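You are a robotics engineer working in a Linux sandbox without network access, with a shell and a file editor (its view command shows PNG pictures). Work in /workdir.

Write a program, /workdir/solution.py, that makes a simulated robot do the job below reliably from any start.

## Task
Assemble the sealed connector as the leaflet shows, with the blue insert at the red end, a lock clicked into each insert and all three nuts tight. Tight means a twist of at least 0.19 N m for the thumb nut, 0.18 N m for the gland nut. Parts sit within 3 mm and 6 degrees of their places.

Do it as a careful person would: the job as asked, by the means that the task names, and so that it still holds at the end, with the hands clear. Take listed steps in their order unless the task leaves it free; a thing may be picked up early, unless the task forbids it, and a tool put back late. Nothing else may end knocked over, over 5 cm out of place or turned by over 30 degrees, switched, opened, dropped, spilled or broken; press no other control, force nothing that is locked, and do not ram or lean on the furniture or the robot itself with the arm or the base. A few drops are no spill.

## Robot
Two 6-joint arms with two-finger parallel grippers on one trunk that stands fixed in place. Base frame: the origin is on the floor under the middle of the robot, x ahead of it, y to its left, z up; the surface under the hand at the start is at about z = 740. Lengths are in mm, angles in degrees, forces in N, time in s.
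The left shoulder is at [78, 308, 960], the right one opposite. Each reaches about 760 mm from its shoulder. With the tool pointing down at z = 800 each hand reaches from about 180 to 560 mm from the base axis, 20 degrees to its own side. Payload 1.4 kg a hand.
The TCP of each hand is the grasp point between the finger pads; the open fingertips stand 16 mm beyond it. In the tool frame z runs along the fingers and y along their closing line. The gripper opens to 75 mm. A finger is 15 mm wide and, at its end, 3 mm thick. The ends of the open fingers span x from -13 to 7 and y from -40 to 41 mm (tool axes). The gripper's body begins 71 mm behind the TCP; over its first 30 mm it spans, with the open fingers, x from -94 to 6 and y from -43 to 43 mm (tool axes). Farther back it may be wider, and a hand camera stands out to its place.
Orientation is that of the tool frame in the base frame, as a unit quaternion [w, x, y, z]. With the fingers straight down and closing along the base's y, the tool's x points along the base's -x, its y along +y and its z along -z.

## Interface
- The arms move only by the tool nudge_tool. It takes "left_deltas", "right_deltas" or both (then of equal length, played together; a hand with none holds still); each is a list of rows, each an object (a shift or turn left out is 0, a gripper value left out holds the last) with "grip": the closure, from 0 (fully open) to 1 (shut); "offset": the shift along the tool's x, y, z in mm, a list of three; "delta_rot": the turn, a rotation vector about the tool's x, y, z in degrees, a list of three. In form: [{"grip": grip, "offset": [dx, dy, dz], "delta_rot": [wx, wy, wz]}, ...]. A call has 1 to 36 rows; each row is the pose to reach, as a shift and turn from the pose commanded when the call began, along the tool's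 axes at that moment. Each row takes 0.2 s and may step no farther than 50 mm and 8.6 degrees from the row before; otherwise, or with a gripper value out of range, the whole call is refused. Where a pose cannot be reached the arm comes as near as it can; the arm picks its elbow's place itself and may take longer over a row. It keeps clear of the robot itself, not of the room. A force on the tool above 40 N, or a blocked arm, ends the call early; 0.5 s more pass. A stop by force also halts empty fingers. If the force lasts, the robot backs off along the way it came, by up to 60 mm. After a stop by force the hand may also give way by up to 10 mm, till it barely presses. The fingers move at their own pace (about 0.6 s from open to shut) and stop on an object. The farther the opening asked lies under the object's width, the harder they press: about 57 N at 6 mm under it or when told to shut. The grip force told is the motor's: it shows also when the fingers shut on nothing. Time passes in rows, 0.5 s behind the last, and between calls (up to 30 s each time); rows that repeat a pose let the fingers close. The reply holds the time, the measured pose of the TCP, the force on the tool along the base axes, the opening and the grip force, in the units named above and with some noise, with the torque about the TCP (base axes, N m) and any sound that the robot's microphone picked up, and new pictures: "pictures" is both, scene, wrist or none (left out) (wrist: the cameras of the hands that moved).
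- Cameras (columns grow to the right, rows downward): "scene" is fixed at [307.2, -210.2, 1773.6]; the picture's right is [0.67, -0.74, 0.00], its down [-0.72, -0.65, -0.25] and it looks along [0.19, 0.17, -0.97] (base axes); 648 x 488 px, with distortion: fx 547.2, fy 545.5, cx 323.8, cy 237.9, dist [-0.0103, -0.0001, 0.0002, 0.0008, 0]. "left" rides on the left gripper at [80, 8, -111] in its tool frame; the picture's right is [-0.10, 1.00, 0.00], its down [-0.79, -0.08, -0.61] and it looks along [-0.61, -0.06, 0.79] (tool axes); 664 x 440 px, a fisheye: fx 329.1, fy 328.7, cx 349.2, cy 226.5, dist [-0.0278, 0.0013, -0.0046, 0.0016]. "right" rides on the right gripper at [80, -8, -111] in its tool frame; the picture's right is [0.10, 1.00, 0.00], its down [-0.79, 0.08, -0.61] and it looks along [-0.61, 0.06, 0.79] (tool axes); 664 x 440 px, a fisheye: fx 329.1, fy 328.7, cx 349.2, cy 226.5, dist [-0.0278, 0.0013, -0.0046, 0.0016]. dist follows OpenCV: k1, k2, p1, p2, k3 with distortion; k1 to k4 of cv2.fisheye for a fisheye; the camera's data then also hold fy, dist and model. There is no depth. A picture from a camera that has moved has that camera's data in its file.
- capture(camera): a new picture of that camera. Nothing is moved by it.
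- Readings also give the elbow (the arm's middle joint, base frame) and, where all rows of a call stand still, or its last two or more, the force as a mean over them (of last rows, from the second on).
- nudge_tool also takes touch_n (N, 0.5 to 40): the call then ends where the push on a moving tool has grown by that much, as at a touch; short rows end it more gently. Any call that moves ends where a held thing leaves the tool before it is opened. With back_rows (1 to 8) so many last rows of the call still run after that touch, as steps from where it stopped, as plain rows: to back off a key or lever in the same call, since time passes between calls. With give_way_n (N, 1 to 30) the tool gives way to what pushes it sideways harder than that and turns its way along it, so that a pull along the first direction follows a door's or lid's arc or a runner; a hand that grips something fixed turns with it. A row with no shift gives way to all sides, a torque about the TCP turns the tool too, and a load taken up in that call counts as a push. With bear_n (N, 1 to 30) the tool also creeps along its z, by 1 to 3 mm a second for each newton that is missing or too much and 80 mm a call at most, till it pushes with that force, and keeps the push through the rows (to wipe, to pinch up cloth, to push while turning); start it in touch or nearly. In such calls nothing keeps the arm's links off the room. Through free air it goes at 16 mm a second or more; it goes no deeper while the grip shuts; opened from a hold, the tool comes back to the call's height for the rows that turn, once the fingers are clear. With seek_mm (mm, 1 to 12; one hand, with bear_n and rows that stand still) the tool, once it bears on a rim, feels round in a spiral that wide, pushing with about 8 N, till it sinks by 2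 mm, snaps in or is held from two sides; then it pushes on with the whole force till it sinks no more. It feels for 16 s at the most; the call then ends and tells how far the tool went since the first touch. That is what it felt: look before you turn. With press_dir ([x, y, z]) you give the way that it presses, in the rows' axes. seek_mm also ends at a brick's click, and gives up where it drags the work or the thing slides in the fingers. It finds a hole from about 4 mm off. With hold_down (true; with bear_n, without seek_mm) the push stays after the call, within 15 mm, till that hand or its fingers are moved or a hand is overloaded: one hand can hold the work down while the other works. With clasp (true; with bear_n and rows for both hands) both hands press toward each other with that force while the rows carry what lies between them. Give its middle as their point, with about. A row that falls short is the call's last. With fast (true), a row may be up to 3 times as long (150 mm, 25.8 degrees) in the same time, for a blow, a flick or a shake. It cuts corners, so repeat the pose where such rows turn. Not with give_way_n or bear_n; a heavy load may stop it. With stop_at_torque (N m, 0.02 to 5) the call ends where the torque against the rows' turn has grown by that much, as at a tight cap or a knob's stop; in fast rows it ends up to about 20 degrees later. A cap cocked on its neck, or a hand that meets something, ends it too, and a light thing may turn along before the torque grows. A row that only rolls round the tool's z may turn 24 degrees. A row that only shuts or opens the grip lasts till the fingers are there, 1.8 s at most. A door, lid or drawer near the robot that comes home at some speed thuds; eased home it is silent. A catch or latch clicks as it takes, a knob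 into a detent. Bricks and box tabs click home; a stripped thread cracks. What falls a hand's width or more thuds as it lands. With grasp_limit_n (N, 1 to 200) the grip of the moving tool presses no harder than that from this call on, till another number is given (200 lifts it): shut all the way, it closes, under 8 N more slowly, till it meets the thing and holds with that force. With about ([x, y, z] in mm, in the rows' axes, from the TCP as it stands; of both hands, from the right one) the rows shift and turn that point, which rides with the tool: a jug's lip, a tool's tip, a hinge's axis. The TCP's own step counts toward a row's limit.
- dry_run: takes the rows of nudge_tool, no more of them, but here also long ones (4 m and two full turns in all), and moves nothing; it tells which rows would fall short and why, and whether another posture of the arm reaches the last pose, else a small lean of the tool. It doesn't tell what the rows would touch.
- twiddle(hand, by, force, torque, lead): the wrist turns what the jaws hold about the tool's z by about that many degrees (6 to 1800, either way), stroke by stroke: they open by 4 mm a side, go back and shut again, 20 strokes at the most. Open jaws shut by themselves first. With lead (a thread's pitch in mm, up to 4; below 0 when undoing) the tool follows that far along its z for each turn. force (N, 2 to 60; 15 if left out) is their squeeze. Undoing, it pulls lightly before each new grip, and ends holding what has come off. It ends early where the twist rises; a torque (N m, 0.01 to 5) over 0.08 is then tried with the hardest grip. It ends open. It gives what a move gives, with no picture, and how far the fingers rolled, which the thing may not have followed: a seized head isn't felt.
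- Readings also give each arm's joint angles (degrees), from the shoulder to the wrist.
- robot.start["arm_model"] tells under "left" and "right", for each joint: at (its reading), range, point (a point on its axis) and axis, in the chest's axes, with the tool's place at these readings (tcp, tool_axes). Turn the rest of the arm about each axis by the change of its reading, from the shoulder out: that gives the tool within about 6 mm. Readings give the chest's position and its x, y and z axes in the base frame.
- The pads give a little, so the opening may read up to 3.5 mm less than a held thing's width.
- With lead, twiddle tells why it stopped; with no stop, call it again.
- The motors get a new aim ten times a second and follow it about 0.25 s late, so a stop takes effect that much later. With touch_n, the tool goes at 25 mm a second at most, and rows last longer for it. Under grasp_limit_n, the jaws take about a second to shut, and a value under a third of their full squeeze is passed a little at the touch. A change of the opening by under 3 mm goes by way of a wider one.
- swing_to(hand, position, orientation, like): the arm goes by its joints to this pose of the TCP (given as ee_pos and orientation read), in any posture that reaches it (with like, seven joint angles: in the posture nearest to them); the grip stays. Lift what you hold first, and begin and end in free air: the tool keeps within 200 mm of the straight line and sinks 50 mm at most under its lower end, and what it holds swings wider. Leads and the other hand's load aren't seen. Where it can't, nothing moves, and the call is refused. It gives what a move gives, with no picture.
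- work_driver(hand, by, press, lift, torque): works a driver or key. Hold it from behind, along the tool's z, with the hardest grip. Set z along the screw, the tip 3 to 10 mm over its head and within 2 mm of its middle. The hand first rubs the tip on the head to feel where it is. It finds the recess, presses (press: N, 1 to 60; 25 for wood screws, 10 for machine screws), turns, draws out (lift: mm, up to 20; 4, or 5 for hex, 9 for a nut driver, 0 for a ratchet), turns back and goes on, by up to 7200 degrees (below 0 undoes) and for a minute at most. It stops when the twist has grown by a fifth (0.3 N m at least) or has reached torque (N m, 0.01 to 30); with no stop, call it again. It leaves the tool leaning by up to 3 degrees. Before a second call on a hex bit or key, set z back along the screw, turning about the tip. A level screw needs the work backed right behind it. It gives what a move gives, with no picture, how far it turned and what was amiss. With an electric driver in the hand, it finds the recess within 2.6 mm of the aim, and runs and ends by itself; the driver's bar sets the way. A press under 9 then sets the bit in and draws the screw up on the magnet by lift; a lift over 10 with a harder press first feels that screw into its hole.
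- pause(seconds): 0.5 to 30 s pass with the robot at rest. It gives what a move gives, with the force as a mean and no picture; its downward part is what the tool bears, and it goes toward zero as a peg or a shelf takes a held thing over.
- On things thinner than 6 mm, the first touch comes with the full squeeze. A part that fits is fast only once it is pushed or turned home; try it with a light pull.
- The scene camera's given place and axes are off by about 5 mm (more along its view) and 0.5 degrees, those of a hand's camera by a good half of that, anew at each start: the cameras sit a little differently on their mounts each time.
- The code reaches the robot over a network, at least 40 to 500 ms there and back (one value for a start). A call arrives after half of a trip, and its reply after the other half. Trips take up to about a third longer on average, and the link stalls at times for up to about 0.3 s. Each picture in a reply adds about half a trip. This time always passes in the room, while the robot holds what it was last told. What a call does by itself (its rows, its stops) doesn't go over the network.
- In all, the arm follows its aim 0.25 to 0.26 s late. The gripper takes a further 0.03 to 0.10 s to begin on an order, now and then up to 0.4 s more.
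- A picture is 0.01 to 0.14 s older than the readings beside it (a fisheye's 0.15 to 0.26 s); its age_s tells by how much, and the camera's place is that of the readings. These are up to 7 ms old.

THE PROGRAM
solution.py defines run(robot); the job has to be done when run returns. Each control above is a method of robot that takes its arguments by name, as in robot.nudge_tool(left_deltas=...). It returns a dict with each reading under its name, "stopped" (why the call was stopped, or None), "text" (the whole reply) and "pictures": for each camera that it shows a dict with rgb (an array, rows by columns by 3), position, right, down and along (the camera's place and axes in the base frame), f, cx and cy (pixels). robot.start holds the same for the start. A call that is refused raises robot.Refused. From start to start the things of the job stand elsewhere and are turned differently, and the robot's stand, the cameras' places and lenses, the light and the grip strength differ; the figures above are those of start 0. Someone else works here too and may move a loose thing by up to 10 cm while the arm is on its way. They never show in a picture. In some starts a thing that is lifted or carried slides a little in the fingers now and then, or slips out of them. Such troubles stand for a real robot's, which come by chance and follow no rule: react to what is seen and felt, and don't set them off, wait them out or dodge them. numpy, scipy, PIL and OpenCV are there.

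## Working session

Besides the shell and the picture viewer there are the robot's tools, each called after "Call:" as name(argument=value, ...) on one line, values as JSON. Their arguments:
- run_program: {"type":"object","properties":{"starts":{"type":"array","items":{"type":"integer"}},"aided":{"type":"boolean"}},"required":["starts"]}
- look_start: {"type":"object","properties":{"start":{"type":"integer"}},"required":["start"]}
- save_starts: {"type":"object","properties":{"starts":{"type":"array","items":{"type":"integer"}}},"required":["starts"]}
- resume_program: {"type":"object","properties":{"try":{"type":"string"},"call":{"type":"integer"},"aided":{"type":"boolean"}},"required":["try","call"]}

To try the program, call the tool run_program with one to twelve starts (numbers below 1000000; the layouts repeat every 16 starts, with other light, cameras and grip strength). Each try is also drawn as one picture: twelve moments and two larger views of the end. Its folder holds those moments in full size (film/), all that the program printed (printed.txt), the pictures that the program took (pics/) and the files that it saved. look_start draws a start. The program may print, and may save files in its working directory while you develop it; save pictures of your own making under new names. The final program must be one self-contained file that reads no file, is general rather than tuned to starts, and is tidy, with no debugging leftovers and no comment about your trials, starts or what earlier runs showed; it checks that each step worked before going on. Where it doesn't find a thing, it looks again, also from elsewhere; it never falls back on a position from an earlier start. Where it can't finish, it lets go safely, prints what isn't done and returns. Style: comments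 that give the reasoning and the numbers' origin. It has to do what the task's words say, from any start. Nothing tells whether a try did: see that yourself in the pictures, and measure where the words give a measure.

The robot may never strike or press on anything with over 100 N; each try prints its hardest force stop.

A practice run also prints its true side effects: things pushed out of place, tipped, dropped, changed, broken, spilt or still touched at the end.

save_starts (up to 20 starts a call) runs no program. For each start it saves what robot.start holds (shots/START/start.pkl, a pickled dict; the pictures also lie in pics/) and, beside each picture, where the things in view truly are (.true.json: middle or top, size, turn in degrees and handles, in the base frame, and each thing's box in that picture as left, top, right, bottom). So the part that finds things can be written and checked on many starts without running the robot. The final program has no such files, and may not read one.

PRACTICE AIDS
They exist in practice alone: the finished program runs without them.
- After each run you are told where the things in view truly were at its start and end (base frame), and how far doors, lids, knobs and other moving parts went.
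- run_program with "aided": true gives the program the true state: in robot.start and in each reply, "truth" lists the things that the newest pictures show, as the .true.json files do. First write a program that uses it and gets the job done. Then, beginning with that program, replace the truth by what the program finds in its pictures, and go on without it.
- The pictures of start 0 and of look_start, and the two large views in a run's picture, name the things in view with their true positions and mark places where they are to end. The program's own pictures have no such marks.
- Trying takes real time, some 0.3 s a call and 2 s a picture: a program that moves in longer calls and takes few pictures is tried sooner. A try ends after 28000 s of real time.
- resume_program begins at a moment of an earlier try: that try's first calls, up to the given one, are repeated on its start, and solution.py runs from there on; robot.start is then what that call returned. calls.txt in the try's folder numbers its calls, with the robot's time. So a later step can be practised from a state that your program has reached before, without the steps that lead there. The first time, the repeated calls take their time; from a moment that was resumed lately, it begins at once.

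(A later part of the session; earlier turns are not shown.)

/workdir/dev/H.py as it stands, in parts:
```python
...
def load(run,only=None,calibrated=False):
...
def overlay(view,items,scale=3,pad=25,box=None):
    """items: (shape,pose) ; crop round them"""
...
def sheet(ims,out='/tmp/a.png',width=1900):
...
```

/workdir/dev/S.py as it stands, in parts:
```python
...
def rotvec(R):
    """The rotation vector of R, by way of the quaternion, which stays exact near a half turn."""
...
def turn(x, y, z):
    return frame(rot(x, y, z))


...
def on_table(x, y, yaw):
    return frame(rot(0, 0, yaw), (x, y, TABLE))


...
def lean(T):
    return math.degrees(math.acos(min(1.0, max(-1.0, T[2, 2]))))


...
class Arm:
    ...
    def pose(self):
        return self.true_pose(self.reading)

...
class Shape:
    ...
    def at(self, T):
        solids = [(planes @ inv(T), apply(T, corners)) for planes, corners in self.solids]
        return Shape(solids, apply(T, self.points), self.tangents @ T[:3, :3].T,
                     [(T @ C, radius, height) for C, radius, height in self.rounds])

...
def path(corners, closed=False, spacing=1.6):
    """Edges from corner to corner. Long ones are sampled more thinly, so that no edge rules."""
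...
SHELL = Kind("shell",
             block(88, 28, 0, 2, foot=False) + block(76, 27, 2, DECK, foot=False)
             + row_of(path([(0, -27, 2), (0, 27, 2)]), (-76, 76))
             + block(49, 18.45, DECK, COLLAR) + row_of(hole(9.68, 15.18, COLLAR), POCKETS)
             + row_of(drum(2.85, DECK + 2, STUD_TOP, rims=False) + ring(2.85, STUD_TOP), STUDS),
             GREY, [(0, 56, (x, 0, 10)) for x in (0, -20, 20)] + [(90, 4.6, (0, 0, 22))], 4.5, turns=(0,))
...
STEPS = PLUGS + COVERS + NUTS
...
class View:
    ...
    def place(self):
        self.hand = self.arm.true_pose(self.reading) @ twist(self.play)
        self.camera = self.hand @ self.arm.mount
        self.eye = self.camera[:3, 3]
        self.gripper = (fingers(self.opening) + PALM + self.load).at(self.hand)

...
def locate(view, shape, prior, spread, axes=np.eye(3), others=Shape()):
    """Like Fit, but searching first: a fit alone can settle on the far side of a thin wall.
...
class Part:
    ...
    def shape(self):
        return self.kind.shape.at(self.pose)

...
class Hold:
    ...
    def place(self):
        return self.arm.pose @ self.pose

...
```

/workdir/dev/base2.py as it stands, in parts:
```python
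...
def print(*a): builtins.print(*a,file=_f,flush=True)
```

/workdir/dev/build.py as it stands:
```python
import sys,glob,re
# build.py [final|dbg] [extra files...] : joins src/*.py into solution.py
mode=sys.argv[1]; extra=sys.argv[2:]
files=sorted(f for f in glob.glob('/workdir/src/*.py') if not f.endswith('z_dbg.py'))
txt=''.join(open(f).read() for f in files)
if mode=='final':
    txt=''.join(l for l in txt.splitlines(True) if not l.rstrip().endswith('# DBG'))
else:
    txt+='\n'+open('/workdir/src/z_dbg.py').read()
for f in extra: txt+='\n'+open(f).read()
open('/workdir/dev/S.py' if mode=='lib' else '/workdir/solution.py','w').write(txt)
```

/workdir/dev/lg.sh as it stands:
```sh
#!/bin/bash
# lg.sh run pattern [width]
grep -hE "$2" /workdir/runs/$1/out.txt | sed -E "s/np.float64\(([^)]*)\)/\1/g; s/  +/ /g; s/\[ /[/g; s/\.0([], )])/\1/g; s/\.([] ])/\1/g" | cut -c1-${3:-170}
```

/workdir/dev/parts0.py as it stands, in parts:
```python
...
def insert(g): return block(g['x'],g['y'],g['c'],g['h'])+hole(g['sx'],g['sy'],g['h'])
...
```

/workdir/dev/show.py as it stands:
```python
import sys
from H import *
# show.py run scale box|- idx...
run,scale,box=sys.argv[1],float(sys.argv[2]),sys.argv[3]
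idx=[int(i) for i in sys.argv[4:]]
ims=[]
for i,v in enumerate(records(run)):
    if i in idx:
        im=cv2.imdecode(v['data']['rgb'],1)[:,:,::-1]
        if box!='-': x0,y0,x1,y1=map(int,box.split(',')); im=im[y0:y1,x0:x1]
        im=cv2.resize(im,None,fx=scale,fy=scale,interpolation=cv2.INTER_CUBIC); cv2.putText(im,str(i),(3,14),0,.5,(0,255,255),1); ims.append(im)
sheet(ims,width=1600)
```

```bash
cd /workdir/dev;  ./lg.sh 031_start1 "^\[(4[0-9][0-9]|50[0-9])\] (PICK|HUNT|SETBACK|CONFIRM|HAND|SHELL|ENTER|PUT|TASK|view)" 150 | tail -75 | grep -v " view " ; ./lg.sh 031_start3 "^\[(39[2-9]|40[0-9]|41[0-9])\] (PICK|HUNT|SETBACK|CONFIRM|HAND)" 170
```

```text
[425] HAND 0.88 0.88 59 [0.1 0.2 -0.3] [-0 0.2 0 ] 23.1
[425] SHELL 0.73 626 [-1 1.4 0 0.1 0.6 -0.3] [369 -160] 179
[430] ENTER [1 -1] [1.4, 1.2, 1.1, 2.2] -6.300000000000001 4.7 -5 [0.1 -1.6 -0.7]
[437] SHELL 0.74 963 [0.4 -0.3 1.6 -0.3 -1.2 -0.9] [366 -157] 178
[437] TASK fit the lock 0
[437] PICK lock right cost 10.7 pitch 5 w 24 at [354 -159 769] 2 to [330 -155 772] 177
[438] CONFIRM lock 0.34 [2.3 1.6 -1.5 0.1 0 -1.9] TRUE [358, -157, 782] yaw 177 tilt 0 foot 772.0
[440] HUNT lock [(0.55, 342, -117, 741, 0), (0.19, 759, 70, 757, 0)]
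[442] HUNT lock [(0.73, 342, -119, 741, 0), (0.19, 759, 70, 757, 0)]
[442] PICK lock right cost 24.1 pitch 5 w 8 at [342 -119 741] 0 to [330 -155 772] -3
[443] CONFIRM lock 0.84 [2.2 1.3 0.8 0 0.3 -2.5] TRUE [349, -117, 752] yaw -8 tilt 90 foot 740.0
[449] HAND 0.37 0.77 13 [-6.1 -0 -3.8] [0 8 -0] 6.9
[451] HAND 0.92 0.88 12 [-0 -0.2 0.1] [0 0.1 -0 ] 6.9
[451] SHELL 0.74 1033 [3.1 0.8 -0.5 0.1 -0.7 0.1] [365 -156] 177
[452] HAND 0.83 0.83 12 [-0 -0 -0] [0 0 -0] 6.9
[452] SHELL 0.74 1027 [-1.1 1.1 -0.4 0 0 -0.3] [362 -157] 177
[457] ENTER [-1 -1] [0.9, 100.3, 100.4, 101.4] 0.3999999999999999 1.3 0.8 [-2 -0.3 28.2]
[459] HAND 0.81 0.8 13 [-0.3 -0.1 -0.1] [-0 0.1 -0 ] 6.9
[459] SHELL 0.76 1033 [-0.3 -2.4 0.2 -0.2 0.1 0.3] [362 -159] 177
[460] HAND 0.83 0.81 12 [-0 -0 -0] [-0 0.1 0 ] 6.9
[460] SHELL 0.75 1023 [-0.8 1.8 -0.2 0.1 -0.1 -0.2] [362 -157] 177
[465] ENTER [-1 -1] [0.9, 100.3, 100.5, 101.5] 1.3 0.8 1.4 [-1.9 -0.8 27.6]
[467] HAND 0.77 0.79 13 [-0 0 -0] [-0 0.1 -0 ] 6.9
[467] SHELL 0.76 1027 [-0 -2.7 -0.1 -0.1 0.1 0.3] [362 -160] 177
[468] HAND 0.79 0.77 13 [0 -0.1 0 ] [-0 0.1 -0 ] 6.9
[468] SHELL 0.73 1020 [-0.9 1.1 0.4 0.1 0 -0.2] [362 -157] 177
[473] ENTER [-1 -1] [0.9, 100.3, 100.4, 101.5] 1.5 1 1.3 [-2.3 -0.4 28.2]
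[475] HAND 0.79 0.83 13 [0 0 -0] [-0 0.1 0 ] 6.9
[475] SHELL 0.74 1039 [-0.3 -2.8 -0.4 -0.2 0.1 0.3] [362 -159] 177
[476] HAND 0.81 0.78 13 [0.1 0 -0 ] [-0 0.1 0 ] 6.9
[476] SHELL 0.76 1022 [-0.6 1.3 0.2 0.1 -0.2 -0.3] [363 -157] 178
[481] ENTER [-1 -1] [0.9, 100.4, 100.4, 101.5] -0.10000000000000009 1.4 0.7 [-2.2 -1.2 28.7]
[482] SETBACK fit the lock the lock does not go in
[483] CONFIRM shell 0.69 [-1.1 -0.8 1.3 -0 0.5 0.2] TRUE [370, -157, 780] yaw 177 tilt 0 foot 740.0
[485] HAND 0.59 0.93 14 [1.2 0.3 1 ] [-0.1 6.1 0 ] 6.9
[489] PUT [-1 -0.5 2.5 -0.4 -0.1 -0.1] [-1 -0.8 17.8]
[492] CONFIRM lock 0.76 [0.5 -3.8 4.2 0.1 -0.2 1.5] TRUE [359, -91, 752] yaw 60 tilt 77 foot 738.0
[492] TASK fit the lock 1
[492] PICK lock right cost 1.2 pitch 5 w 24 at [347 -87 744] 0 to [327 -156 773] 177
[493] CONFIRM lock 0.32 [-0.9 5.5 1.5 -0.2 -0.1 -2.8] TRUE [359, -91, 752] yaw 60 tilt 77 foot 738.0
[495] HUNT lock [(0.54, 353, -92, 739, 0), (0.38, 785, 54, 751, 90), (0.13, 770, 71, 756, 0)]
[497] HUNT lock [(0.54, 353, -92, 739, 0), (0.38, 785, 54, 751, 90), (0.13, 770, 71, 756, 0)]
[392] HAND 0.84 0.84 323 [-0.5 -0 -1.1] [-0.2 -0.2 -0.2] 50.6
[393] SETBACK fit the gasket the right arm was stopped on its way
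[394] CONFIRM shell 0.62 [1.6 -2.7 -0.5 -0 -0.6 0.8] TRUE [292, -17, 780] yaw -92 tilt 0 foot 740.0
[396] HUNT gasket [(1, 464, 91, 741, 1)]
[396] PICK gasket left cost 5.5 pitch 10 w 52 at [464 91 741] 1 to [288 -15 758] 88
[400] CONFIRM gasket 0.94 [-2.3 -1.1 -0.8 -0.9 0.6 -0.3] TRUE [469, 89, 742] yaw 166 tilt 0 foot 740.0
[406] HAND 0.91 0.92 320 [0.4 -0.1 -1.8] [0.2 -0.1 0.2] 50.6
[407] HAND 0.84 0.84 320 [-0 0 0] [0.2 -0.2 -0 ] 50.6
[408] HAND 0.86 0.86 320 [-0 0 -0] [0.1 0.1 -0 ] 50.6
```

```bash
cd /workdir/dev;  ./lg.sh 031_start1 "^\[(3[6-9][0-9]|4[0-3][0-9])\] (PICK|HUNT|SETBACK|CONFIRM|HAND|ENTER|PUT|TASK|PUSHED|INSPECT|PRESSED|view)" 130 | tail -62 | grep -v " view " | head -40;  ./lg.sh 031_start1 "^\[(42[5-9]|43[0-8])\] " 230 | grep -vE "HAND|SHELL"
```

```text
[361] HUNT shell [(0.68, 370, -169, 743, 1), (0.15, 744, -58, 744, 1), (0.14, 757, 237, 738, 0)]
[361] TASK fit the lock 1
[361] PICK lock left cost 13.5 pitch 15 w 24 at [461 319 739] 0 to [358 -170 775] -178
[363] CONFIRM lock 0.94 [-1.6 0.3 0.3 -0 -0.4 0.9] TRUE [465, 319, 750] yaw 168 tilt 0 foot 740.0
[369] HAND 0.75 0.79 57 [-1.3 -0.1 -0.9] [-0 1.2 0 ] 22.8
[372] HAND 0.79 0.79 57 [0.3 -0.2 -0.2] [-0 0.8 0 ] 22.8
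[373] HAND 0.68 0.72 57 [0.1 0 -0.3] [-0 0.1 0.1] 22.8
[378] ENTER [1 -1] [4.1, 5.6, inf, inf] -0.6000000000000001 3.1 -7.6 [-2.7 1.4 5.3]
[380] HAND 0.91 0.91 57 [0.4 0.1 -0.2] [-0 0.4 0.1] 22.8
[381] HAND 0.79 0.81 57 [0 -0.1 -0.2] [0.1 -0.1 -0.1] 22.8
[386] ENTER [1 -1] [4.8, 4.9, inf, inf] -0.5 2.7 -7.7 [-2.1 1.8 5 ]
[388] HAND 0.79 0.82 57 [0.3 0.3 -0.3] [0 0.2 -0 ] 22.8
[389] HAND 0.89 0.88 57 [-0 -0.2 -0.1] [0 -0.3 -0 ] 22.8
[394] ENTER [1 -1] [6.3, 6.2, inf, inf] 0.10000000000000009 2 -6.1 [-1.7 0.8 5.7]
[396] HAND 0.84 0.86 57 [0.3 0.1 -0.3] [-0.1 0.2 0.1] 22.8
[397] HAND 0.77 0.77 57 [-0.1 -0.1 -0 ] [0.1 -0.3 -0.1] 22.8
[402] ENTER [1 -1] [6.7, 6.5, inf, inf] 0.5 2.9 -6.1 [-1 -0.3 5.2]
[403] SETBACK fit the lock the lock does not go in
[405] CONFIRM shell 0.75 [-1.8 3.7 0.6 0.2 0 -1 ] TRUE [372, -162, 780] yaw 178 tilt 0 foot 740.0
[406] HAND 0.75 0.75 57 [-0.2 0.1 0 ] [0 -1.1 -0 ] 22.8
[410] PUT [-2.2 0.4 -0.5 0 0.9 -0.2] [0.4 1.5 6.8]
[413] CONFIRM lock 0.83 [0.6 1 0.7 0 -0.2 -0.6] TRUE [303, 12, 750] yaw -150 tilt 0 foot 740.0
[413] TASK fit the lock 2
[413] PICK lock right cost 1.4 pitch 0 w 24 at [298 10 741] 0 to [355 -164 775] -2
[416] CONFIRM lock 0.88 [1.6 3.1 -0.6 -0 -0.3 0.3] TRUE [303, 12, 750] yaw -150 tilt 0 foot 740.0
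[422] HAND 0.77 0.79 59 [0.2 0 -0.1] [-0 0.2 0.1] 23.1
[424] HAND 0.76 0.76 59 [-0.1 -0.1 0.1] [-0 -0.5 0.1] 23.1
[425] HAND 0.88 0.88 59 [0.1 0.2 -0.3] [-0 0.2 0 ] 23.1
[430] ENTER [1 -1] [1.4, 1.2, 1.1, 2.2] -6.300000000000001 4.7 -5 [0.1 -1.6 -0.7]
[434] PUSHED -0.9 [-0.7 -1.1 15.4] [0, 3]
[437] INSPECT lock 0.8 79 [0 -0 1.2 0 0.4 -0 ] TRUE [358, -157, 782] yaw 177 tilt 0 foot 772.0
[437] TASK fit the lock 0
[437] PICK lock right cost 10.7 pitch 5 w 24 at [354 -159 769] 2 to [330 -155 772] 177
[438] CONFIRM lock 0.34 [2.3 1.6 -1.5 0.1 0 -1.9] TRUE [358, -157, 782] yaw 177 tilt 0 foot 772.0
[425] r 6 at [352.7 -154.1 812.9] err [1 1.9 0.8 0.1 -0.4 -0.2] F [-0.8 -0.4 0.2] w 23.1 
[425] view 119
[426] r 5 at [351.7 -157.5 811.2] err [-0.3 0 0.4 -0 -0.2 0 ] F [-0.8 0 1 ] w 23.1 
[427] r 12 at [350 -152 806.4] err [6.2 -3.7 2.3 -1 -1.6 0.3] F [1.8 -0.6 3 ] w 23.1 
[428] r 6 at [353 -151.3 803.4] err [2.7 -2.8 0.3 -1 -0.9 0.6] F [-1.5 -2.7 -1.1] w 23.1 
[429] r 7 at [354.5 -156.1 798.9] err [1.9 -3.7 -1.3 -1.7 -0.1 0.6] F [1.7 -1.2 1 ] w 23.1 
[430] r 3 at [354.5 -156.4 799.1] err [0.8 -0.4 -0.8 -0.6 0 0.5] F [0.1 -1.6 -0.7] w 23.1 
[430] ENTER [1 -1] [1.4, 1.2, 1.1, 2.2] -6.300000000000001 4.7 -5 [0.1 -1.6 -0.7]
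[431] r 3 at [354.6 -156.4 799.1] err [0.9 -0.4 -0.8 -0.6 0 0.5] F [-0.8 -0.8 -0.2] w 23.1 
[432] r 2 at [354.6 -156.7 797.4] err [0.9 -0.7 0.5 -0.6 -0.2 0.6] F [0.5 -1.9 1 ] w 23.1 heard: snap
[433] r 2 at [354.5 -156.5 796.5] err [0.8 -0.5 2.6 -0.6 -0.1 0.6] F [-0.1 -0.8 8.4] w 22.8 
[434] r 2 at [354.5 -157 796 ] err [0.8 -1 5.1 -0.4 0.1 0.6] F [-0.7 -1.1 15.4] w 22.8 
[434] PUSHED -0.9 [-0.7 -1.1 15.4] [0, 3]
[435] r 2 at [354.8 -156.7 797.1] err [0.3 0.3 1.1 -0.1 -0.1 0 ] F [-1.3 -1.1 3.6] w 23.1 
[436] r 1 at [354.1 -158.6 797.4] err [-0.8 -2 0.3 -0.5 0.1 0.6] F [0.7 -1.4 5.6] w 37.8 
[437] r 4 at [354.7 -158.5 830.9] err [0.7 0.1 -1.4 0.1 -0 -0.1] F [-0.9 -0.5 0 ] w 38.1 
[437] view 120
[437] INSPECT lock 0.8 79 [0 -0 1.2 0 0.4 -0 ] TRUE [358, -157, 782] yaw 177 tilt 0 foot 772.0
[437] TASK fit the lock 0
[437] PICK lock right cost 10.7 pitch 5 w 24 at [354 -159 769] 2 to [330 -155 772] 177
[438] r 6 at [355.4 -158.3 841.9] err [0.1 0.8 -0.2 0.2 -0.2 -0.3] F [-0.9 -0.6 0.2] w 38.1 
[438] view 121
[438] CONFIRM lock 0.34 [2.3 1.6 -1.5 0.1 0 -1.9] TRUE [358, -157, 782] yaw 177 tilt 0 foot 772.0
```

```bash
cd /workdir/dev;  ./lg.sh 031_start1 "^\[(3[3-5][0-9]|36[01])\] " 200 | grep -vE "HAND" | tail -42
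```

```text
[336] view 96
[337] l 18 at [377.5 -146 881.4] err [-3 0.6 -0.5 -0.1 0.3 0 ] F [-0.2 1.7 1 ] w 22.8 
[338] l 5 at [344.6 -162.7 827.1] err [-2.7 -0.2 1.4 -0.1 0.2 -0.1] F [0 -0.1 1 ] w 22.8 
[339] l 2 at [347.9 -161.5 822 ] err [0.6 1 0.3 0 0.1 -0.1] F [-0.1 1.3 -0.3] w 22.8 
[339] view 97
[339] SHELL 0.64 713 [2.5 2.9 2.7 -0.1 -0.3 0.2] [368 -166] -179
[340] l 7 at [336.4 -166.8 815.2] err [-0.5 -0.5 1.6 -0.1 -0.3 0.1] F [-0.3 1 0.2] w 22.8 
[340] view 98
[340] SHELL 0.62 721 [1.7 0.8 0.2 0.5 -0.3 0.2] [366 -169] -179
[341] l 6 at [333.6 -168.7 812.6] err [1.4 1.3 -0.2 0 -0.1 -0 ] F [-0.2 1.4 0 ] w 22.8 
[342] l 12 at [325.9 -161.7 806.4] err [2.6 -0.5 0.1 -0.3 -0.7 -0.1] F [0.3 -2.2 0.6] w 22.8 
[343] l 6 at [332.6 -159.8 808.8] err [2.8 0.1 -1.8 -0.1 -1 0.1] F [0 -0.5 -0.2] w 22.8 
[344] l 7 at [332.9 -163.1 805.5] err [0.8 1.2 -1.5 -0.2 -0.1 -0.1] F [-0.9 1.7 1.1] w 22.8 
[345] l 3 at [333.5 -160.4 804 ] err [1.4 2 -2.2 0.4 0.1 -0.1] F [-0.5 0.3 0.5] w 22.8 
[345] ENTER [1 -1] [4.7, 103.9, inf, 3.2] -7.6 5.9 -10.5 [-0.5 0.3 0.5]
[346] l 3 at [333.5 -160.5 804.1] err [1.4 1.9 -2.1 0.4 0.1 -0.1] F [-0.6 1.3 0 ] w 22.8 
[347] l 2 at [333.3 -161.4 801.6] err [1.2 1 -1.5 0.3 -0 -0.2] F [-0.2 -2.5 1.5] w 22.8 
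[348] l 2 at [333 -161.7 801 ] err [0.9 0.7 0.8 0.6 -0.1 -0.1] F [-0.8 2 1.9] w 22.8 
[349] l 2 at [333.7 -161.1 800.1] err [1.6 1.2 3 0.6 -0.7 -0.2] F [-0.4 0.7 3.9] w 22.8 
[350] l 2 at [334.6 -161 799.2] err [2.5 1.4 5.1 0.7 -1.1 -0.1] F [-1.7 1.2 6 ] w 22.8 
[351] l 2 at [335.7 -161.2 798.4] err [3.6 1.1 7.3 0.9 -1.7 -0.1] F [-3.4 1.7 8.2] w 22.8 
[352] l 2 at [336.8 -162 798 ] err [4.6 0.3 9.9 0.7 -2.3 -0 ] F [-3.3 1.8 9.3] w 22.8 
[353] l 2 at [338.4 -162.6 797.1] err [6.3 -0.2 12 0.5 -2.8 0.1] F [-4.4 0.7 11.3] w 22.8 
[353] PUSHED -5.1 [-4.4 0.7 11.3] [0, 2]
[354] l 2 at [340.1 -163.1 799.8] err [1.7 -0.5 2.6 0.2 -0.7 0.1] F [-2.5 1.3 4.6] w 22.8 
[355] l 1 at [341.4 -162.1 799.4] err [1.3 1 -0.3 -0 -0.5 0.1] F [-1.2 -0.2 3.3] w 37.8 
[356] l 4 at [340.5 -160.7 829.9] err [-0.9 1.3 -4.5 -0 0.7 0 ] F [-0.9 0.8 0 ] w 37.8 
[356] view 99
[356] SHELL 0.33 827 [-8.9 10.2 -4.7 0.2 1.3 -1.4] [358 -159] -179
[356] SETBACK fit the lock the shell is not where it was
[357] l 18 at [428.8 303.8 956.8] err [1.1 -1.3 0.3 0.2 0.5 -0.5] F [1.2 -1.7 1.1] w 37.8 
[358] l 11 at [272 429 984.4] err [2 -1 -0.6 0.1 0.3 -0.3] F [1 0.8 0.4] w 37.8 
[359] r 15 at [368.7 -142.3 864.7] err [-1.3 2.5 -0.8 0.2 -0.1 0.2] F [-1.5 -0.5 0.1] w 75 
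[359] view 100
[359] CONFIRM shell 0.31 [-8.1 6.1 -7.9 -0.6 1.4 -3.6] TRUE [377, -169, 780] yaw -178 tilt 0 foot 740.0
[360] r 11 at [374.8 -141.6 865.9] err [-0.3 -1.7 -0.5 -0.1 0 0.2] F [0.6 0.4 -0.3] w 75 
[360] view 101
[361] r 15 at [369.5 -150.3 868.8] err [0.5 0.8 2.4 -0.2 -0.2 -0.3] F [-0.2 -0.5 -0.2] w 75 
[361] view 102
[361] HUNT shell [(0.68, 370, -169, 743, 1), (0.15, 744, -58, 744, 1), (0.14, 757, 237, 738, 0)]
[361] TASK fit the lock 1
[361] PICK lock left cost 13.5 pitch 15 w 24 at [461 319 739] 0 to [358 -170 775] -178
```

```bash
cd /workdir/dev; export OMP_NUM_THREADS=1; for r in 031_start0 031_start1 031_start3 031_start4 031_start6 031_start8 025_start2 025_start5 025_start7 025_start8; do echo -n "$r: "; ./lg.sh $r "PICK|ENTER" 200 | awk '/PICK/{k=$3; a=($4=="insert")?$5:$4} /ENTER/{sub(/.*\] -?[0-9]/,"&"); n=split($0,f,"] "); split(f[4],g," "); printf "%s/%s:%.1f(%s,%s) ", substr(k,1,2), substr(a,1,1), g[1], g[2], g[3]}'; echo; done;  ./lg.sh 031_start1 "^\[(37[0-9]|38[01])\] (view|SHELL)" 200
```

```text
031_start0: bl/r:-7.1(-3.8,6.7) wh/r:-7.0(4.8,5.2) gr/r:-8.1(4.7,5.9) ye/r:-8.4(4.4,5.4) lo/r:-5.1(-3.3,-6.1) lo/r:-6.4(-3.6,-5.4) lo/r:-5.2(-3.4,-5.9) 
031_start1: bl/r:-5.3(3.4,-6.4) wh/r:-6.8(5.2,4) gr/r:-7.2(-4.9,5.5) ye/l:-7.1(4.2,-5.1) lo/r:-3.4(-6.2,-5) lo/r:-6.1(-4.4,-5.6) lo/r:-5.7(-5.3,5.6) lo/l:-7.6(5.9,-10.5) lo/l:-0.6(3.1,-7.6) lo/l:-0.5(2.7,-7.7) lo/l:0.1(2,-6.1) lo/l:0.5(2.9,-6.1) lo/r:-6.3(4.7,-5) lo/r:0.4(1.3,0.8) lo/r:1.3(0.8,1.4) lo/r:1.5(1,1.3) lo/r:-0.1(1.4,0.7) 
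031_start3: bl/r:-8.0(4.9,5.2) wh/r:-7.4(-3.8,-4.6) gr/r:-8.7(4.9,4.9) ye/l:-7.5(-1.6,-3.5) lo/l:-5.7(5.1,-5.7) lo/l:-0.4(-7,5) lo/l:-7.6(-3.6,4.5) lo/l:-5.9(-2.4,-3.7) lo/l:-5.3(4.7,-5.7) 
031_start4: bl/r:-7.6(-4.2,6.4) wh/r:-6.7(5.3,5) gr/r:-7.0(5,6.5) ye/r:-8.4(3.8,5.5) lo/r:-6.3(-4.9,6.4) lo/r:-4.2(-2.7,-4.7) 
031_start6: bl/l:-6.8(4.5,-6.6) wh/r:-6.6(-5.3,-6) gr/r:-9.3(5.1,6.1) ye/r:-0.7(6,-2.4) ye/r:-9.0(4.8,5.7) lo/r:-6.3(-5.1,-5) lo/l:0.5(-4.9,7.3) lo/l:-7.1(-4.3,5.8) lo/l:-6.3(-2,-3.3) lo/l:-7.0(4.6,-5.8) 
031_start8: bl/l:-6.3(-4.5,4.7) wh/r:-7.2(2.1,-4) gr/l:-7.0(-4,3.7) ye/r:-6.8(-4.7,-3.8) lo/l:-5.2(-3.6,5.2) lo/l:-5.5(-4.6,3.8) lo/l:-6.2(-3.8,4.9) lo/l:-5.3(-4.1,-7.4) 
025_start2: bl/r:-6.5(-3.8,6.4) wh/r:-7.8(4.1,5.8) gr/r:-7.7(4.4,4.9) ye/r:-6.8(3.9,5) lo/r:-5.7(-4.4,-6.2) lo/r:-5.8(3.5,4.3) lo/r:-6.1(3.4,5.2) lo/r:-5.6(5.4,5.8) 
025_start5: bl/r:-7.5(5.3,-5.2) wh/l:-7.5(4.2,3.5) gr/r:-7.2(3.4,-4.1) ye/l:-7.0(-5.1,5.3) lo/l:-4.6(3.3,6.1) lo/l:-7.3(4.6,5.1) lo/l:-5.5(3.2,4.8) lo/l:-6.6(3.6,4.1) 
025_start7: bl/r:-8.6(-4.6,-5.8) wh/r:-7.2(-6,-6.2) gr/r:-7.7(-5,-6.3) ye/r:-8.0(3.1,-3.2) lo/r:-6.7(-4,-5) lo/r:-6.8(-6.4,5.4) lo/r:-4.9(-4,-5.2) lo/r:-4.1(-3.8,-4.9) 
025_start8: bl/r:-7.1(4.6,-5.4) wh/r:-7.2(4.7,-4.4) gr/l:-9.2(5,-5.5) ye/l:-9.3(4.4,-5.6) lo/r:-6.9(4.6,-3.2) lo/l:0.2(6.2,-7.4) lo/l:-7.2(4.4,-4) lo/l:-5.9(2.8,-2.9) lo/l:-5.4(-3.6,5.8) 
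[372] view 105
[372] SHELL 0.64 791 [-1.2 1.6 -0.6 -0.2 0.2 0.1] [370 -169] -178
[373] view 106
[373] SHELL 0.65 785 [0.1 0.4 -0.1 0.3 -0.1 -0.2] [371 -171] -178
[380] view 107
[380] SHELL 0.7 791 [-0.3 6.3 1.7 -0.2 0.5 -1.3] [368 -164] -178
[381] view 108
[381] SHELL 0.63 820 [-1.5 -0.7 -1.2 0.4 -0.4 0.3] [368 -170] -179
```

```bash
cd /workdir/dev; export OMP_NUM_THREADS=1; cat > /tmp/t3.py <<'EOF'
import sys; sys.path.insert(0,'/workdir/dev')
from H import *
robot,arms,views=load('031_start1',(97,98,106,108),True)
sh=SHELL.shape
for k,s in STEPS[:7]: sh=sh+k.shape.at(s)
ims=[]
for i,(x,y,h) in {97:(368,-166,-179),98:(366,-169,-179),106:(371,-171,-178),108:(368,-170,-179)}.items():
    v=views[i]; v.place()
    T=[t for t in v.truth if 'shell' in t['name']]; L=[t['centre'] for t in v.truth if 'lock' in t['name'] and t['centre'][2]>785]
    f=locate(v,sh,on_table(x,y,h),[4,4,2.5,.7,.7,2])
    print(i,T and (T[0]['centre'],T[0]['yaw']),L,f.score,f.pose[:3,3].round(1),rotvec(f.pose@turn(0,0,180)).round(1),v.hand[:3,3].round(1),lean(v.hand))
    ims.append(overlay(v,[(sh,f.pose)],2.2,box=(170,20,530,270)))
sheet(ims,width=1620)
EOF
python /tmp/t3.py
```

```text
97 ([372.0, -166.0, 780.0], -179.0) [[361.0, -161.0, 806.0]] 0.645184363594538 [ 365.8 -169.   742.4] [-0.1  0.5  0.8] [ 347.9 -161.5  822. ] 140.04506871228332
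98 ([372.0, -166.0, 780.0], -179.0) [[353.0, -166.0, 801.0]] 0.6023962913449844 [ 364.5 -169.8  742.2] [-0.6  0.5  1. ] [ 336.4 -166.8  815.2] 130.73923045992936
106 ([377.0, -169.0, 780.0], -178.0) [[365.0, -169.0, 800.0]] 0.6207866376045191 [ 371.1 -171.4  742.8] [-0.4  0.4  2.2] [ 353.2 -169.   816.5] 147.31858206653408
108 ([375.0, -166.0, 780.0], -179.0) [[361.0, -169.0, 802.0]] 0.5953424081425209 [ 369.8 -169.5  743.3] [-0.5  0.3  1.2] [ 348.7 -169.2  818.6] 147.05065748418505
```

View /tmp/a.png

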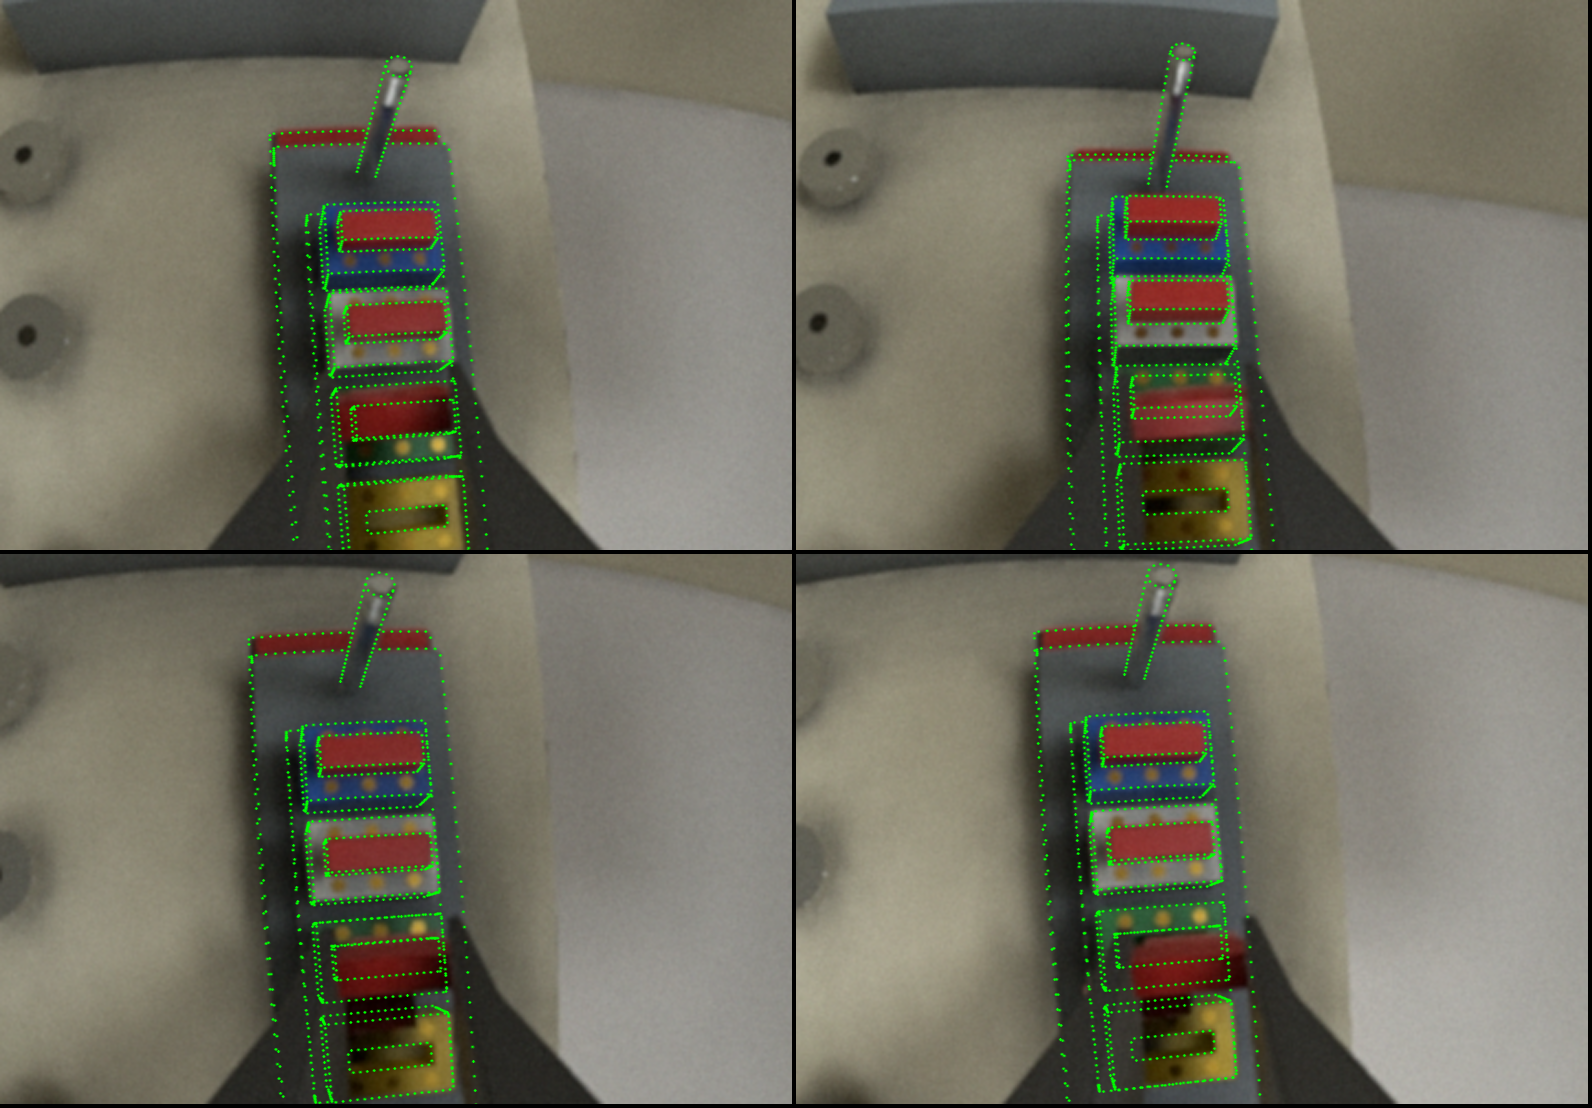

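```bash
cd /workdir; cat src/e_view.py
```

```text
# ---------------------------------------------------------------- seeing

def camera_frame(data):
    u, _, v = np.linalg.svd(np.array([data["right"], data["down"], data["along"]], float).T)
    return frame(u @ v, data["position"])


def lookup(image, uv):
    uv = np.ascontiguousarray(uv, np.float32)
    flat = uv.reshape(-1, uv.shape[-2], 2) if uv.ndim > 2 else uv[None]
    values = cv2.remap(image, flat, None, cv2.INTER_LINEAR, borderMode=cv2.BORDER_REPLICATE)
    return values.reshape(uv.shape[:-1] + image.shape[2:])


def disc(radius):
    return cv2.getStructuringElement(cv2.MORPH_ELLIPSE, (2 * radius + 1,) * 2)


class View:
    """A picture of a hand's fisheye camera, with the place that it was taken from."""

    def __init__(self, data, arm):
        self.data, self.arm, self.reading = data, arm, arm.reading
        self.opening, self.load = arm.opening, Shape()
        self.focal = np.array([data["f"], data["fy"]])
        self.centre = np.array([data["cx"], data["cy"]])
        self.lens = np.r_[1.0, data["dist"]][::-1]
        self.image = cv2.GaussianBlur(data["rgb"].astype(np.float32), (0, 0), 0.7)
        self.size = np.array(self.image.shape[1::-1])
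        self.play = np.zeros(6)   # what the arm's error model leaves unexplained in this one view
        self.place()

    def place(self):
        self.hand = self.arm.true_pose(self.reading) @ twist(self.play)
        self.camera = self.hand @ self.arm.mount
        self.eye = self.camera[:3, 3]
        self.gripper = (fingers(self.opening) + PALM + self.load).at(self.hand)

    def project(self, points):
        local = (points - self.eye) @ self.camera[:3, :3]
        r = np.hypot(local[..., 0], local[..., 1]) + 1e-9
        angle = np.minimum(np.arctan2(r, local[..., 2]), 1.5)
        bent = angle * np.polyval(self.lens, angle * angle)
        return local[..., :2] * (bent / r)[..., None] * self.focal + self.centre

    def rays(self, uv):
        m = (np.asarray(uv, float) - self.centre) / self.focal
        bent = np.hypot(m[..., 0], m[..., 1]) + 1e-9
        angle = bent
        for _ in range(4):
            angle = bent / np.polyval(self.lens, angle * angle)
        local = np.concatenate([m * (np.sin(angle) / bent)[..., None], np.cos(angle)[..., None]], -1)
        return local @ self.camera[:3, :3].T

    def on_plane(self, uv, z):
        rays = self.rays(uv)
        return self.eye + rays * ((z - self.eye[2]) / np.minimum(rays[..., 2:], -0.05))

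    def framed(self, uv, border=3):
        """Inside the picture and inside the lens's circle, which is about 345 px in radius."""
        inside = (uv > border).all(-1) & (uv < self.size - 1 - border).all(-1)
        return inside & (np.linalg.norm(uv - self.centre, axis=-1) < 335)

    def shows(self, points, others=Shape(), margin=1.0):
        seen = self.framed(self.project(points)) & ~self.gripper.hides(points, self.eye, margin)
        return seen & ~others.hides(points, self.eye, 0.5)

    def cover(self, shape, margin=0):
        """The pixels that a shape fills. The lens bends edges, so points along them are drawn too."""
        mask = np.zeros(self.image.shape[:2], np.uint8)
        for _, corners in shape.solids:
            points = [corners + share * (corners[:, None] - corners) for share in (0.25, 0.5)]
            uv = self.project(np.reshape(points, (-1, 3)))
            cv2.fillConvexPoly(mask, cv2.convexHull((uv * 16).astype(np.int32)), 1, shift=4)
        return cv2.dilate(mask, disc(margin)) > 0

    def blind(self):
        return self.cover(self.gripper, 4) | ~self.framed(self.pixels)

    @property
    def pixels(self):
        return np.dstack(np.meshgrid(*map(np.arange, self.size)))

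    def light(self):
        """Log of each colour's brightness, as against the lit table."""
        return np.log((cv2.GaussianBlur(self.image, (0, 0), 0.9) + 8) / (self.arm.table_colour + 8))

    def tints(self):
        """Log of red and of blue over green, as against the table near by: free of cast and shade.

        Each pass takes in more of the table, whose tint drifts smoothly, but crosses no step in tint.
        """
        tints = (self.light[..., ::2] - self.light[..., 1:2]).astype(np.float32)
        plain = (self.light[..., 1] > SHADE) & (np.abs(tints.sum(2)) < 0.15) & ~self.blind
        for limit in (0.05, 0.05, 0.04, 0.04, 0.03):
            table = np.float32(plain & (np.abs(cv2.blur(tints, (5, 5)) @ [-1, 1]) < limit))[..., None]
            share = cv2.blur(table, (121, 121))[..., None]
            tints -= cv2.blur(tints * table, (121, 121)) / (share + 0.02)
        return tints

    def coloured(self, tint):
        """How much each pixel looks like a thing of that tint, from 0 to 1."""
        blue, plain = self.tints @ [-1, 1], np.abs(self.tints.sum(2)) < 0.3
        if tint is GREY:   # grey and white are bluer than the table by 0.05 to 0.3, blue is by 1.1
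            return np.float32(np.clip(blue / 0.04 - 0.6, 0, 1) * (plain & (blue < 0.6)))
        if tint is BARE:   # shade next to red or brown things is warmer by up to 0.2
            return np.float32(plain & (blue > -0.2) & (blue < 0.045) & (self.light[..., 1] > SHADE))
        if tint is MIXED:
            return 1 - self.coloured(BARE)
        along = self.tints @ tint / norm(tint)
        across = np.abs(self.tints @ (tint[1], -tint[0])) / norm(tint)
        return ((along > 0.55 * norm(tint)) & (across < 0.33 * along)).astype(np.float32)

    def normals(self, points, tangents):
        uv = self.project(points)
        along = self.project(points + 0.1 * tangents) - uv
        along /= np.linalg.norm(along, axis=-1, keepdims=True) + 1e-12
        return uv, along[..., ::-1] * [1, -1]

    def find_edges(self, uv, normals, window):
        """For each point, how far along its normal the likeliest edge lies (px), and its contrast."""
        steps = np.arange(-window - 1, window + 1.01, 0.5)
        along = normals[:, ::-1] * [1, -1]
        strip = sum(lookup(self.image, (uv + side * along)[:, None] + steps[:, None] * normals[:, None])
                    for side in (-1.3, 0.0, 1.3)) / 3
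        slope = np.linalg.norm(strip[:, 2:] - strip[:, :-2], axis=2)
        contrast = slope / np.sqrt(strip[:, 1:-1].mean(2) + 10)   # grain grows with the root of the light
        steps = steps[2:-2]
        peak = (slope[:, 1:-1] >= slope[:, :-2]) & (slope[:, 1:-1] > slope[:, 2:])
        merit = peak * np.minimum(contrast[:, 1:-1], 1.5) * np.exp(-0.5 * (steps / (0.6 * window)) ** 2)
        best, rows = merit.argmax(1), np.arange(len(uv))
        a, b, c = (slope[rows, best + i] for i in range(3))
        offset = steps[best] + np.clip(0.25 * (a - c) / np.minimum(a - 2 * b + c, -1e-6), -0.5, 0.5)
        return offset, contrast[rows, best + 1] * peak[rows, best]

    def crests(self):
        """The picture's edges, thinned and made alike in strength, as vectors at twice their angle.

        Doubling the angle drops the sign of the contrast, which depends on what lies behind a part.
        """
        gx, gy = (cv2.Sobel(self.image, -1, *order) / 8 for order in ((1, 0), (0, 1)))
        field = np.dstack([(gx * gx - gy * gy).sum(2), 2 * (gx * gy).sum(2)])
        size, angle = cv2.cartToPolar(field[..., 0], field[..., 1])
        pixels, normal = self.pixels, np.dstack([np.cos(angle / 2), np.sin(angle / 2)])
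        crest = (size >= lookup(size, pixels + normal)) & (size >= lookup(size, pixels - normal))
        trust = np.clip(np.sqrt(size / (self.image.mean(2) + 10)) / FAINT - 0.8, 0, 1) * crest
        return 3 * cv2.GaussianBlur(field * (trust / (size + 1e-6))[..., None], (0, 0), 1.2)

    def votes(self, shape, pose, moves, others=Shape()):
        """About what share of a shape's edges lies on the picture's, for each shift of its pose."""
        points, tangents = shape.edges(apply(inv(pose), self.eye))
        points, tangents = apply(pose, points), tangents @ pose[:3, :3].T
        seen = np.flatnonzero(self.shows(points, others))
        seen = seen[::1 + len(seen) // 150]
        if len(seen) < 8:
            return np.zeros(len(moves))
        c, s = self.normals(points[seen], tangents[seen])[1].T
        found = lookup(self.crests, self.project(points[seen] + moves[:, None]))
        return (found[..., 0] * (c * c - s * s) + found[..., 1] * 2 * c * s).mean(1)


FAINT = 0.25   # the least contrast that stands out of the grain
SHADE = -1.0   # log of the brightness of the table's deepest shade


class Fit:
    """The pose at which a shape's edges lie on those of one or more pictures.

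    spread: how far the pose may lie from prior (mm and degrees, along and about axes).
    score: the share of the visible edges that was found; seen: how many points were visible.
    """

    def __init__(self, views, shape, pose, spread, prior=None, axes=np.eye(3), others=Shape(),
                 windows=(5, 3.5, 2.5, 2, 1.5), margin=1.0):
        prior = pose if prior is None else prior
        stiff = np.diag(1 / np.array(spread, float) ** 2)
        pivot = shape.corners.mean(0) if shape.solids else shape.points.mean(0)
        for window in windows:
            centre = apply(pose, pivot)
            rows, misses, strength = [np.zeros((0, 6))], [np.zeros(0)], [np.zeros(0)]
            for view in views:
                points, tangents = shape.edges(apply(inv(pose), view.eye))
                points, tangents = apply(pose, points), tangents @ pose[:3, :3].T
                seen = view.shows(points, others, margin) if margin else view.framed(view.project(points))
                if not seen.any():
                    continue
                points = points[seen]
                uv, normals = view.normals(points, tangents[seen])
                slope = np.stack([((view.project(points + 0.05 * axis) - uv) * normals).sum(1) / 0.05
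                                  for axis in axes.T], 1)
                rows.append(np.c_[slope, np.radians(np.cross((points - centre) @ axes, slope))])
                miss, contrast = view.find_edges(uv, normals, window)
                misses.append(miss)
                strength.append(contrast)
            J, miss, contrast = np.vstack(rows), np.concatenate(misses), np.concatenate(strength)
            back = np.r_[(apply(prior, pivot) - centre) @ axes,
                         rotvec(prior[:3, :3] @ pose[:3, :3].T) @ axes]
            # Neighbouring samples err together, so each counts as if it were good to 1 px only.
            trust = np.clip(contrast / FAINT - 0.8, 0, 1)
            step = np.zeros(6)
            for _ in range(5):
                weight = trust / (1 + ((miss - J @ step) / (0.3 * window)) ** 2)
                self.information = J.T @ (J * weight[:, None])
                step = np.linalg.solve(self.information + stiff, J.T @ (weight * miss) + stiff @ back)
            pose = shift(*centre + axes @ step[:3]) @ frame(rot(axes @ step[3:])) @ shift(*-centre) @ pose
        self.pose, self.pivot, self.seen = pose, pivot, len(miss)
        self.pull = J.T @ (weight * (miss - J @ step))
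        self.score = float((trust * (np.abs(miss - J @ step) < 0.8)).sum()) / max(self.seen, 12)
        self.doubt = np.sqrt(np.linalg.inv(self.information + stiff).diagonal())


def lattice(reach, step, axes=np.eye(3)):
    """Shifts on a grid, as far as reach along each of the axes."""
    ticks = [np.arange(-(limit // step), limit // step + 1) * step for limit in reach]
    return np.array(list(itertools.product(*ticks))) @ axes.T


def likeliest(view, shape, poses, moves, others=Shape(), count=4):
    """The few best of all the poses under all the shifts, no two of them alike."""
    votes = np.array([view.votes(shape, pose, moves, others) for pose in poses])
    corners, chosen = shape.corners, []
    for index in np.argsort(-votes, axis=None)[:40 * count]:
        pose = shift(*moves[index % len(moves)]) @ poses[index // len(moves)]
        uv = view.project(apply(pose, corners))
        if all(np.linalg.norm(uv - other, axis=1).mean() > 3.5 for _, other in chosen):
            chosen.append((pose, uv))
            if len(chosen) == count:
                break
    return [pose for pose, _ in chosen]


def locate(view, shape, prior, spread, axes=np.eye(3), others=Shape()):
    """Like Fit, but searching first: a fit alone can settle on the far side of a thin wall.

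    The search leaves range and tilt to the fit, so a poor result is searched from once more.
    """
    spread, pose, best = np.array(spread, float), prior, None
    for _ in range(3):
        centre = apply(pose, shape.corners.mean(0))
        step = norm(centre - view.eye) / 150   # about 2 px
        notch = math.degrees(3 * step / np.ptp(shape.corners, axis=0).max())
        wide = spread[3:] == spread[3:].max()
        poses = [shift(*centre) @ turn(*angles) @ shift(*-centre) @ pose
                 for angles in lattice(2 * spread[3:] * wide, notch, axes)]
        sight = np.abs((centre - view.eye) @ axes)   # a shift along the line of sight hardly shows
        moves = lattice(2.5 * spread[:3] * (sight < sight.max()), step, axes)
        fit = max((Fit([view], shape, guess, spread, prior, axes, others)
                   for guess in likeliest(view, shape, poses, moves, others)), key=lambda fit: fit.score)
        if best and fit.score < best.score + 0.03:
            return max(best, fit, key=lambda fit: fit.score)
        best, pose = fit, fit.pose
        if not 0.33 < fit.score < 0.78:
            break
    return best
```

```bash
cd /workdir/dev;  ./lg.sh 031_start1 "^\[(32[0-9]|33[0-9]|34[0-1])\] (PICK|HAND|CONFIRM|view)" 200 | tail -14; python show.py 031_start1 5 290,150,410,260 95 96 97 98 104 105 106
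```

```text
[327] view 94
[327] PICK lock left cost 20.6 pitch 20 w 24 at [628 267 740] 0 to [356 -166 771] 1
[330] view 95
[330] CONFIRM lock 0.85 [1.5 0.6 -0.5 -0.1 -0.1 -0.1] TRUE [634, 268, 750] yaw 60 tilt 0 foot 740.0
[336] view 96
[336] HAND 0.98 0.94 53 [-1.1 0.2 -0.7] [0 -0.7 -0 ] 22.8
[339] view 97
[339] HAND 0.6 0.79 42 [3.3 0 3.6] [-0.2 -9.7 0.4] 22.8
[340] view 98
[340] HAND 0.62 0.79 76 [3.8 -2.3 2 ] [-1.7 1.2 2.4] 22.8
```

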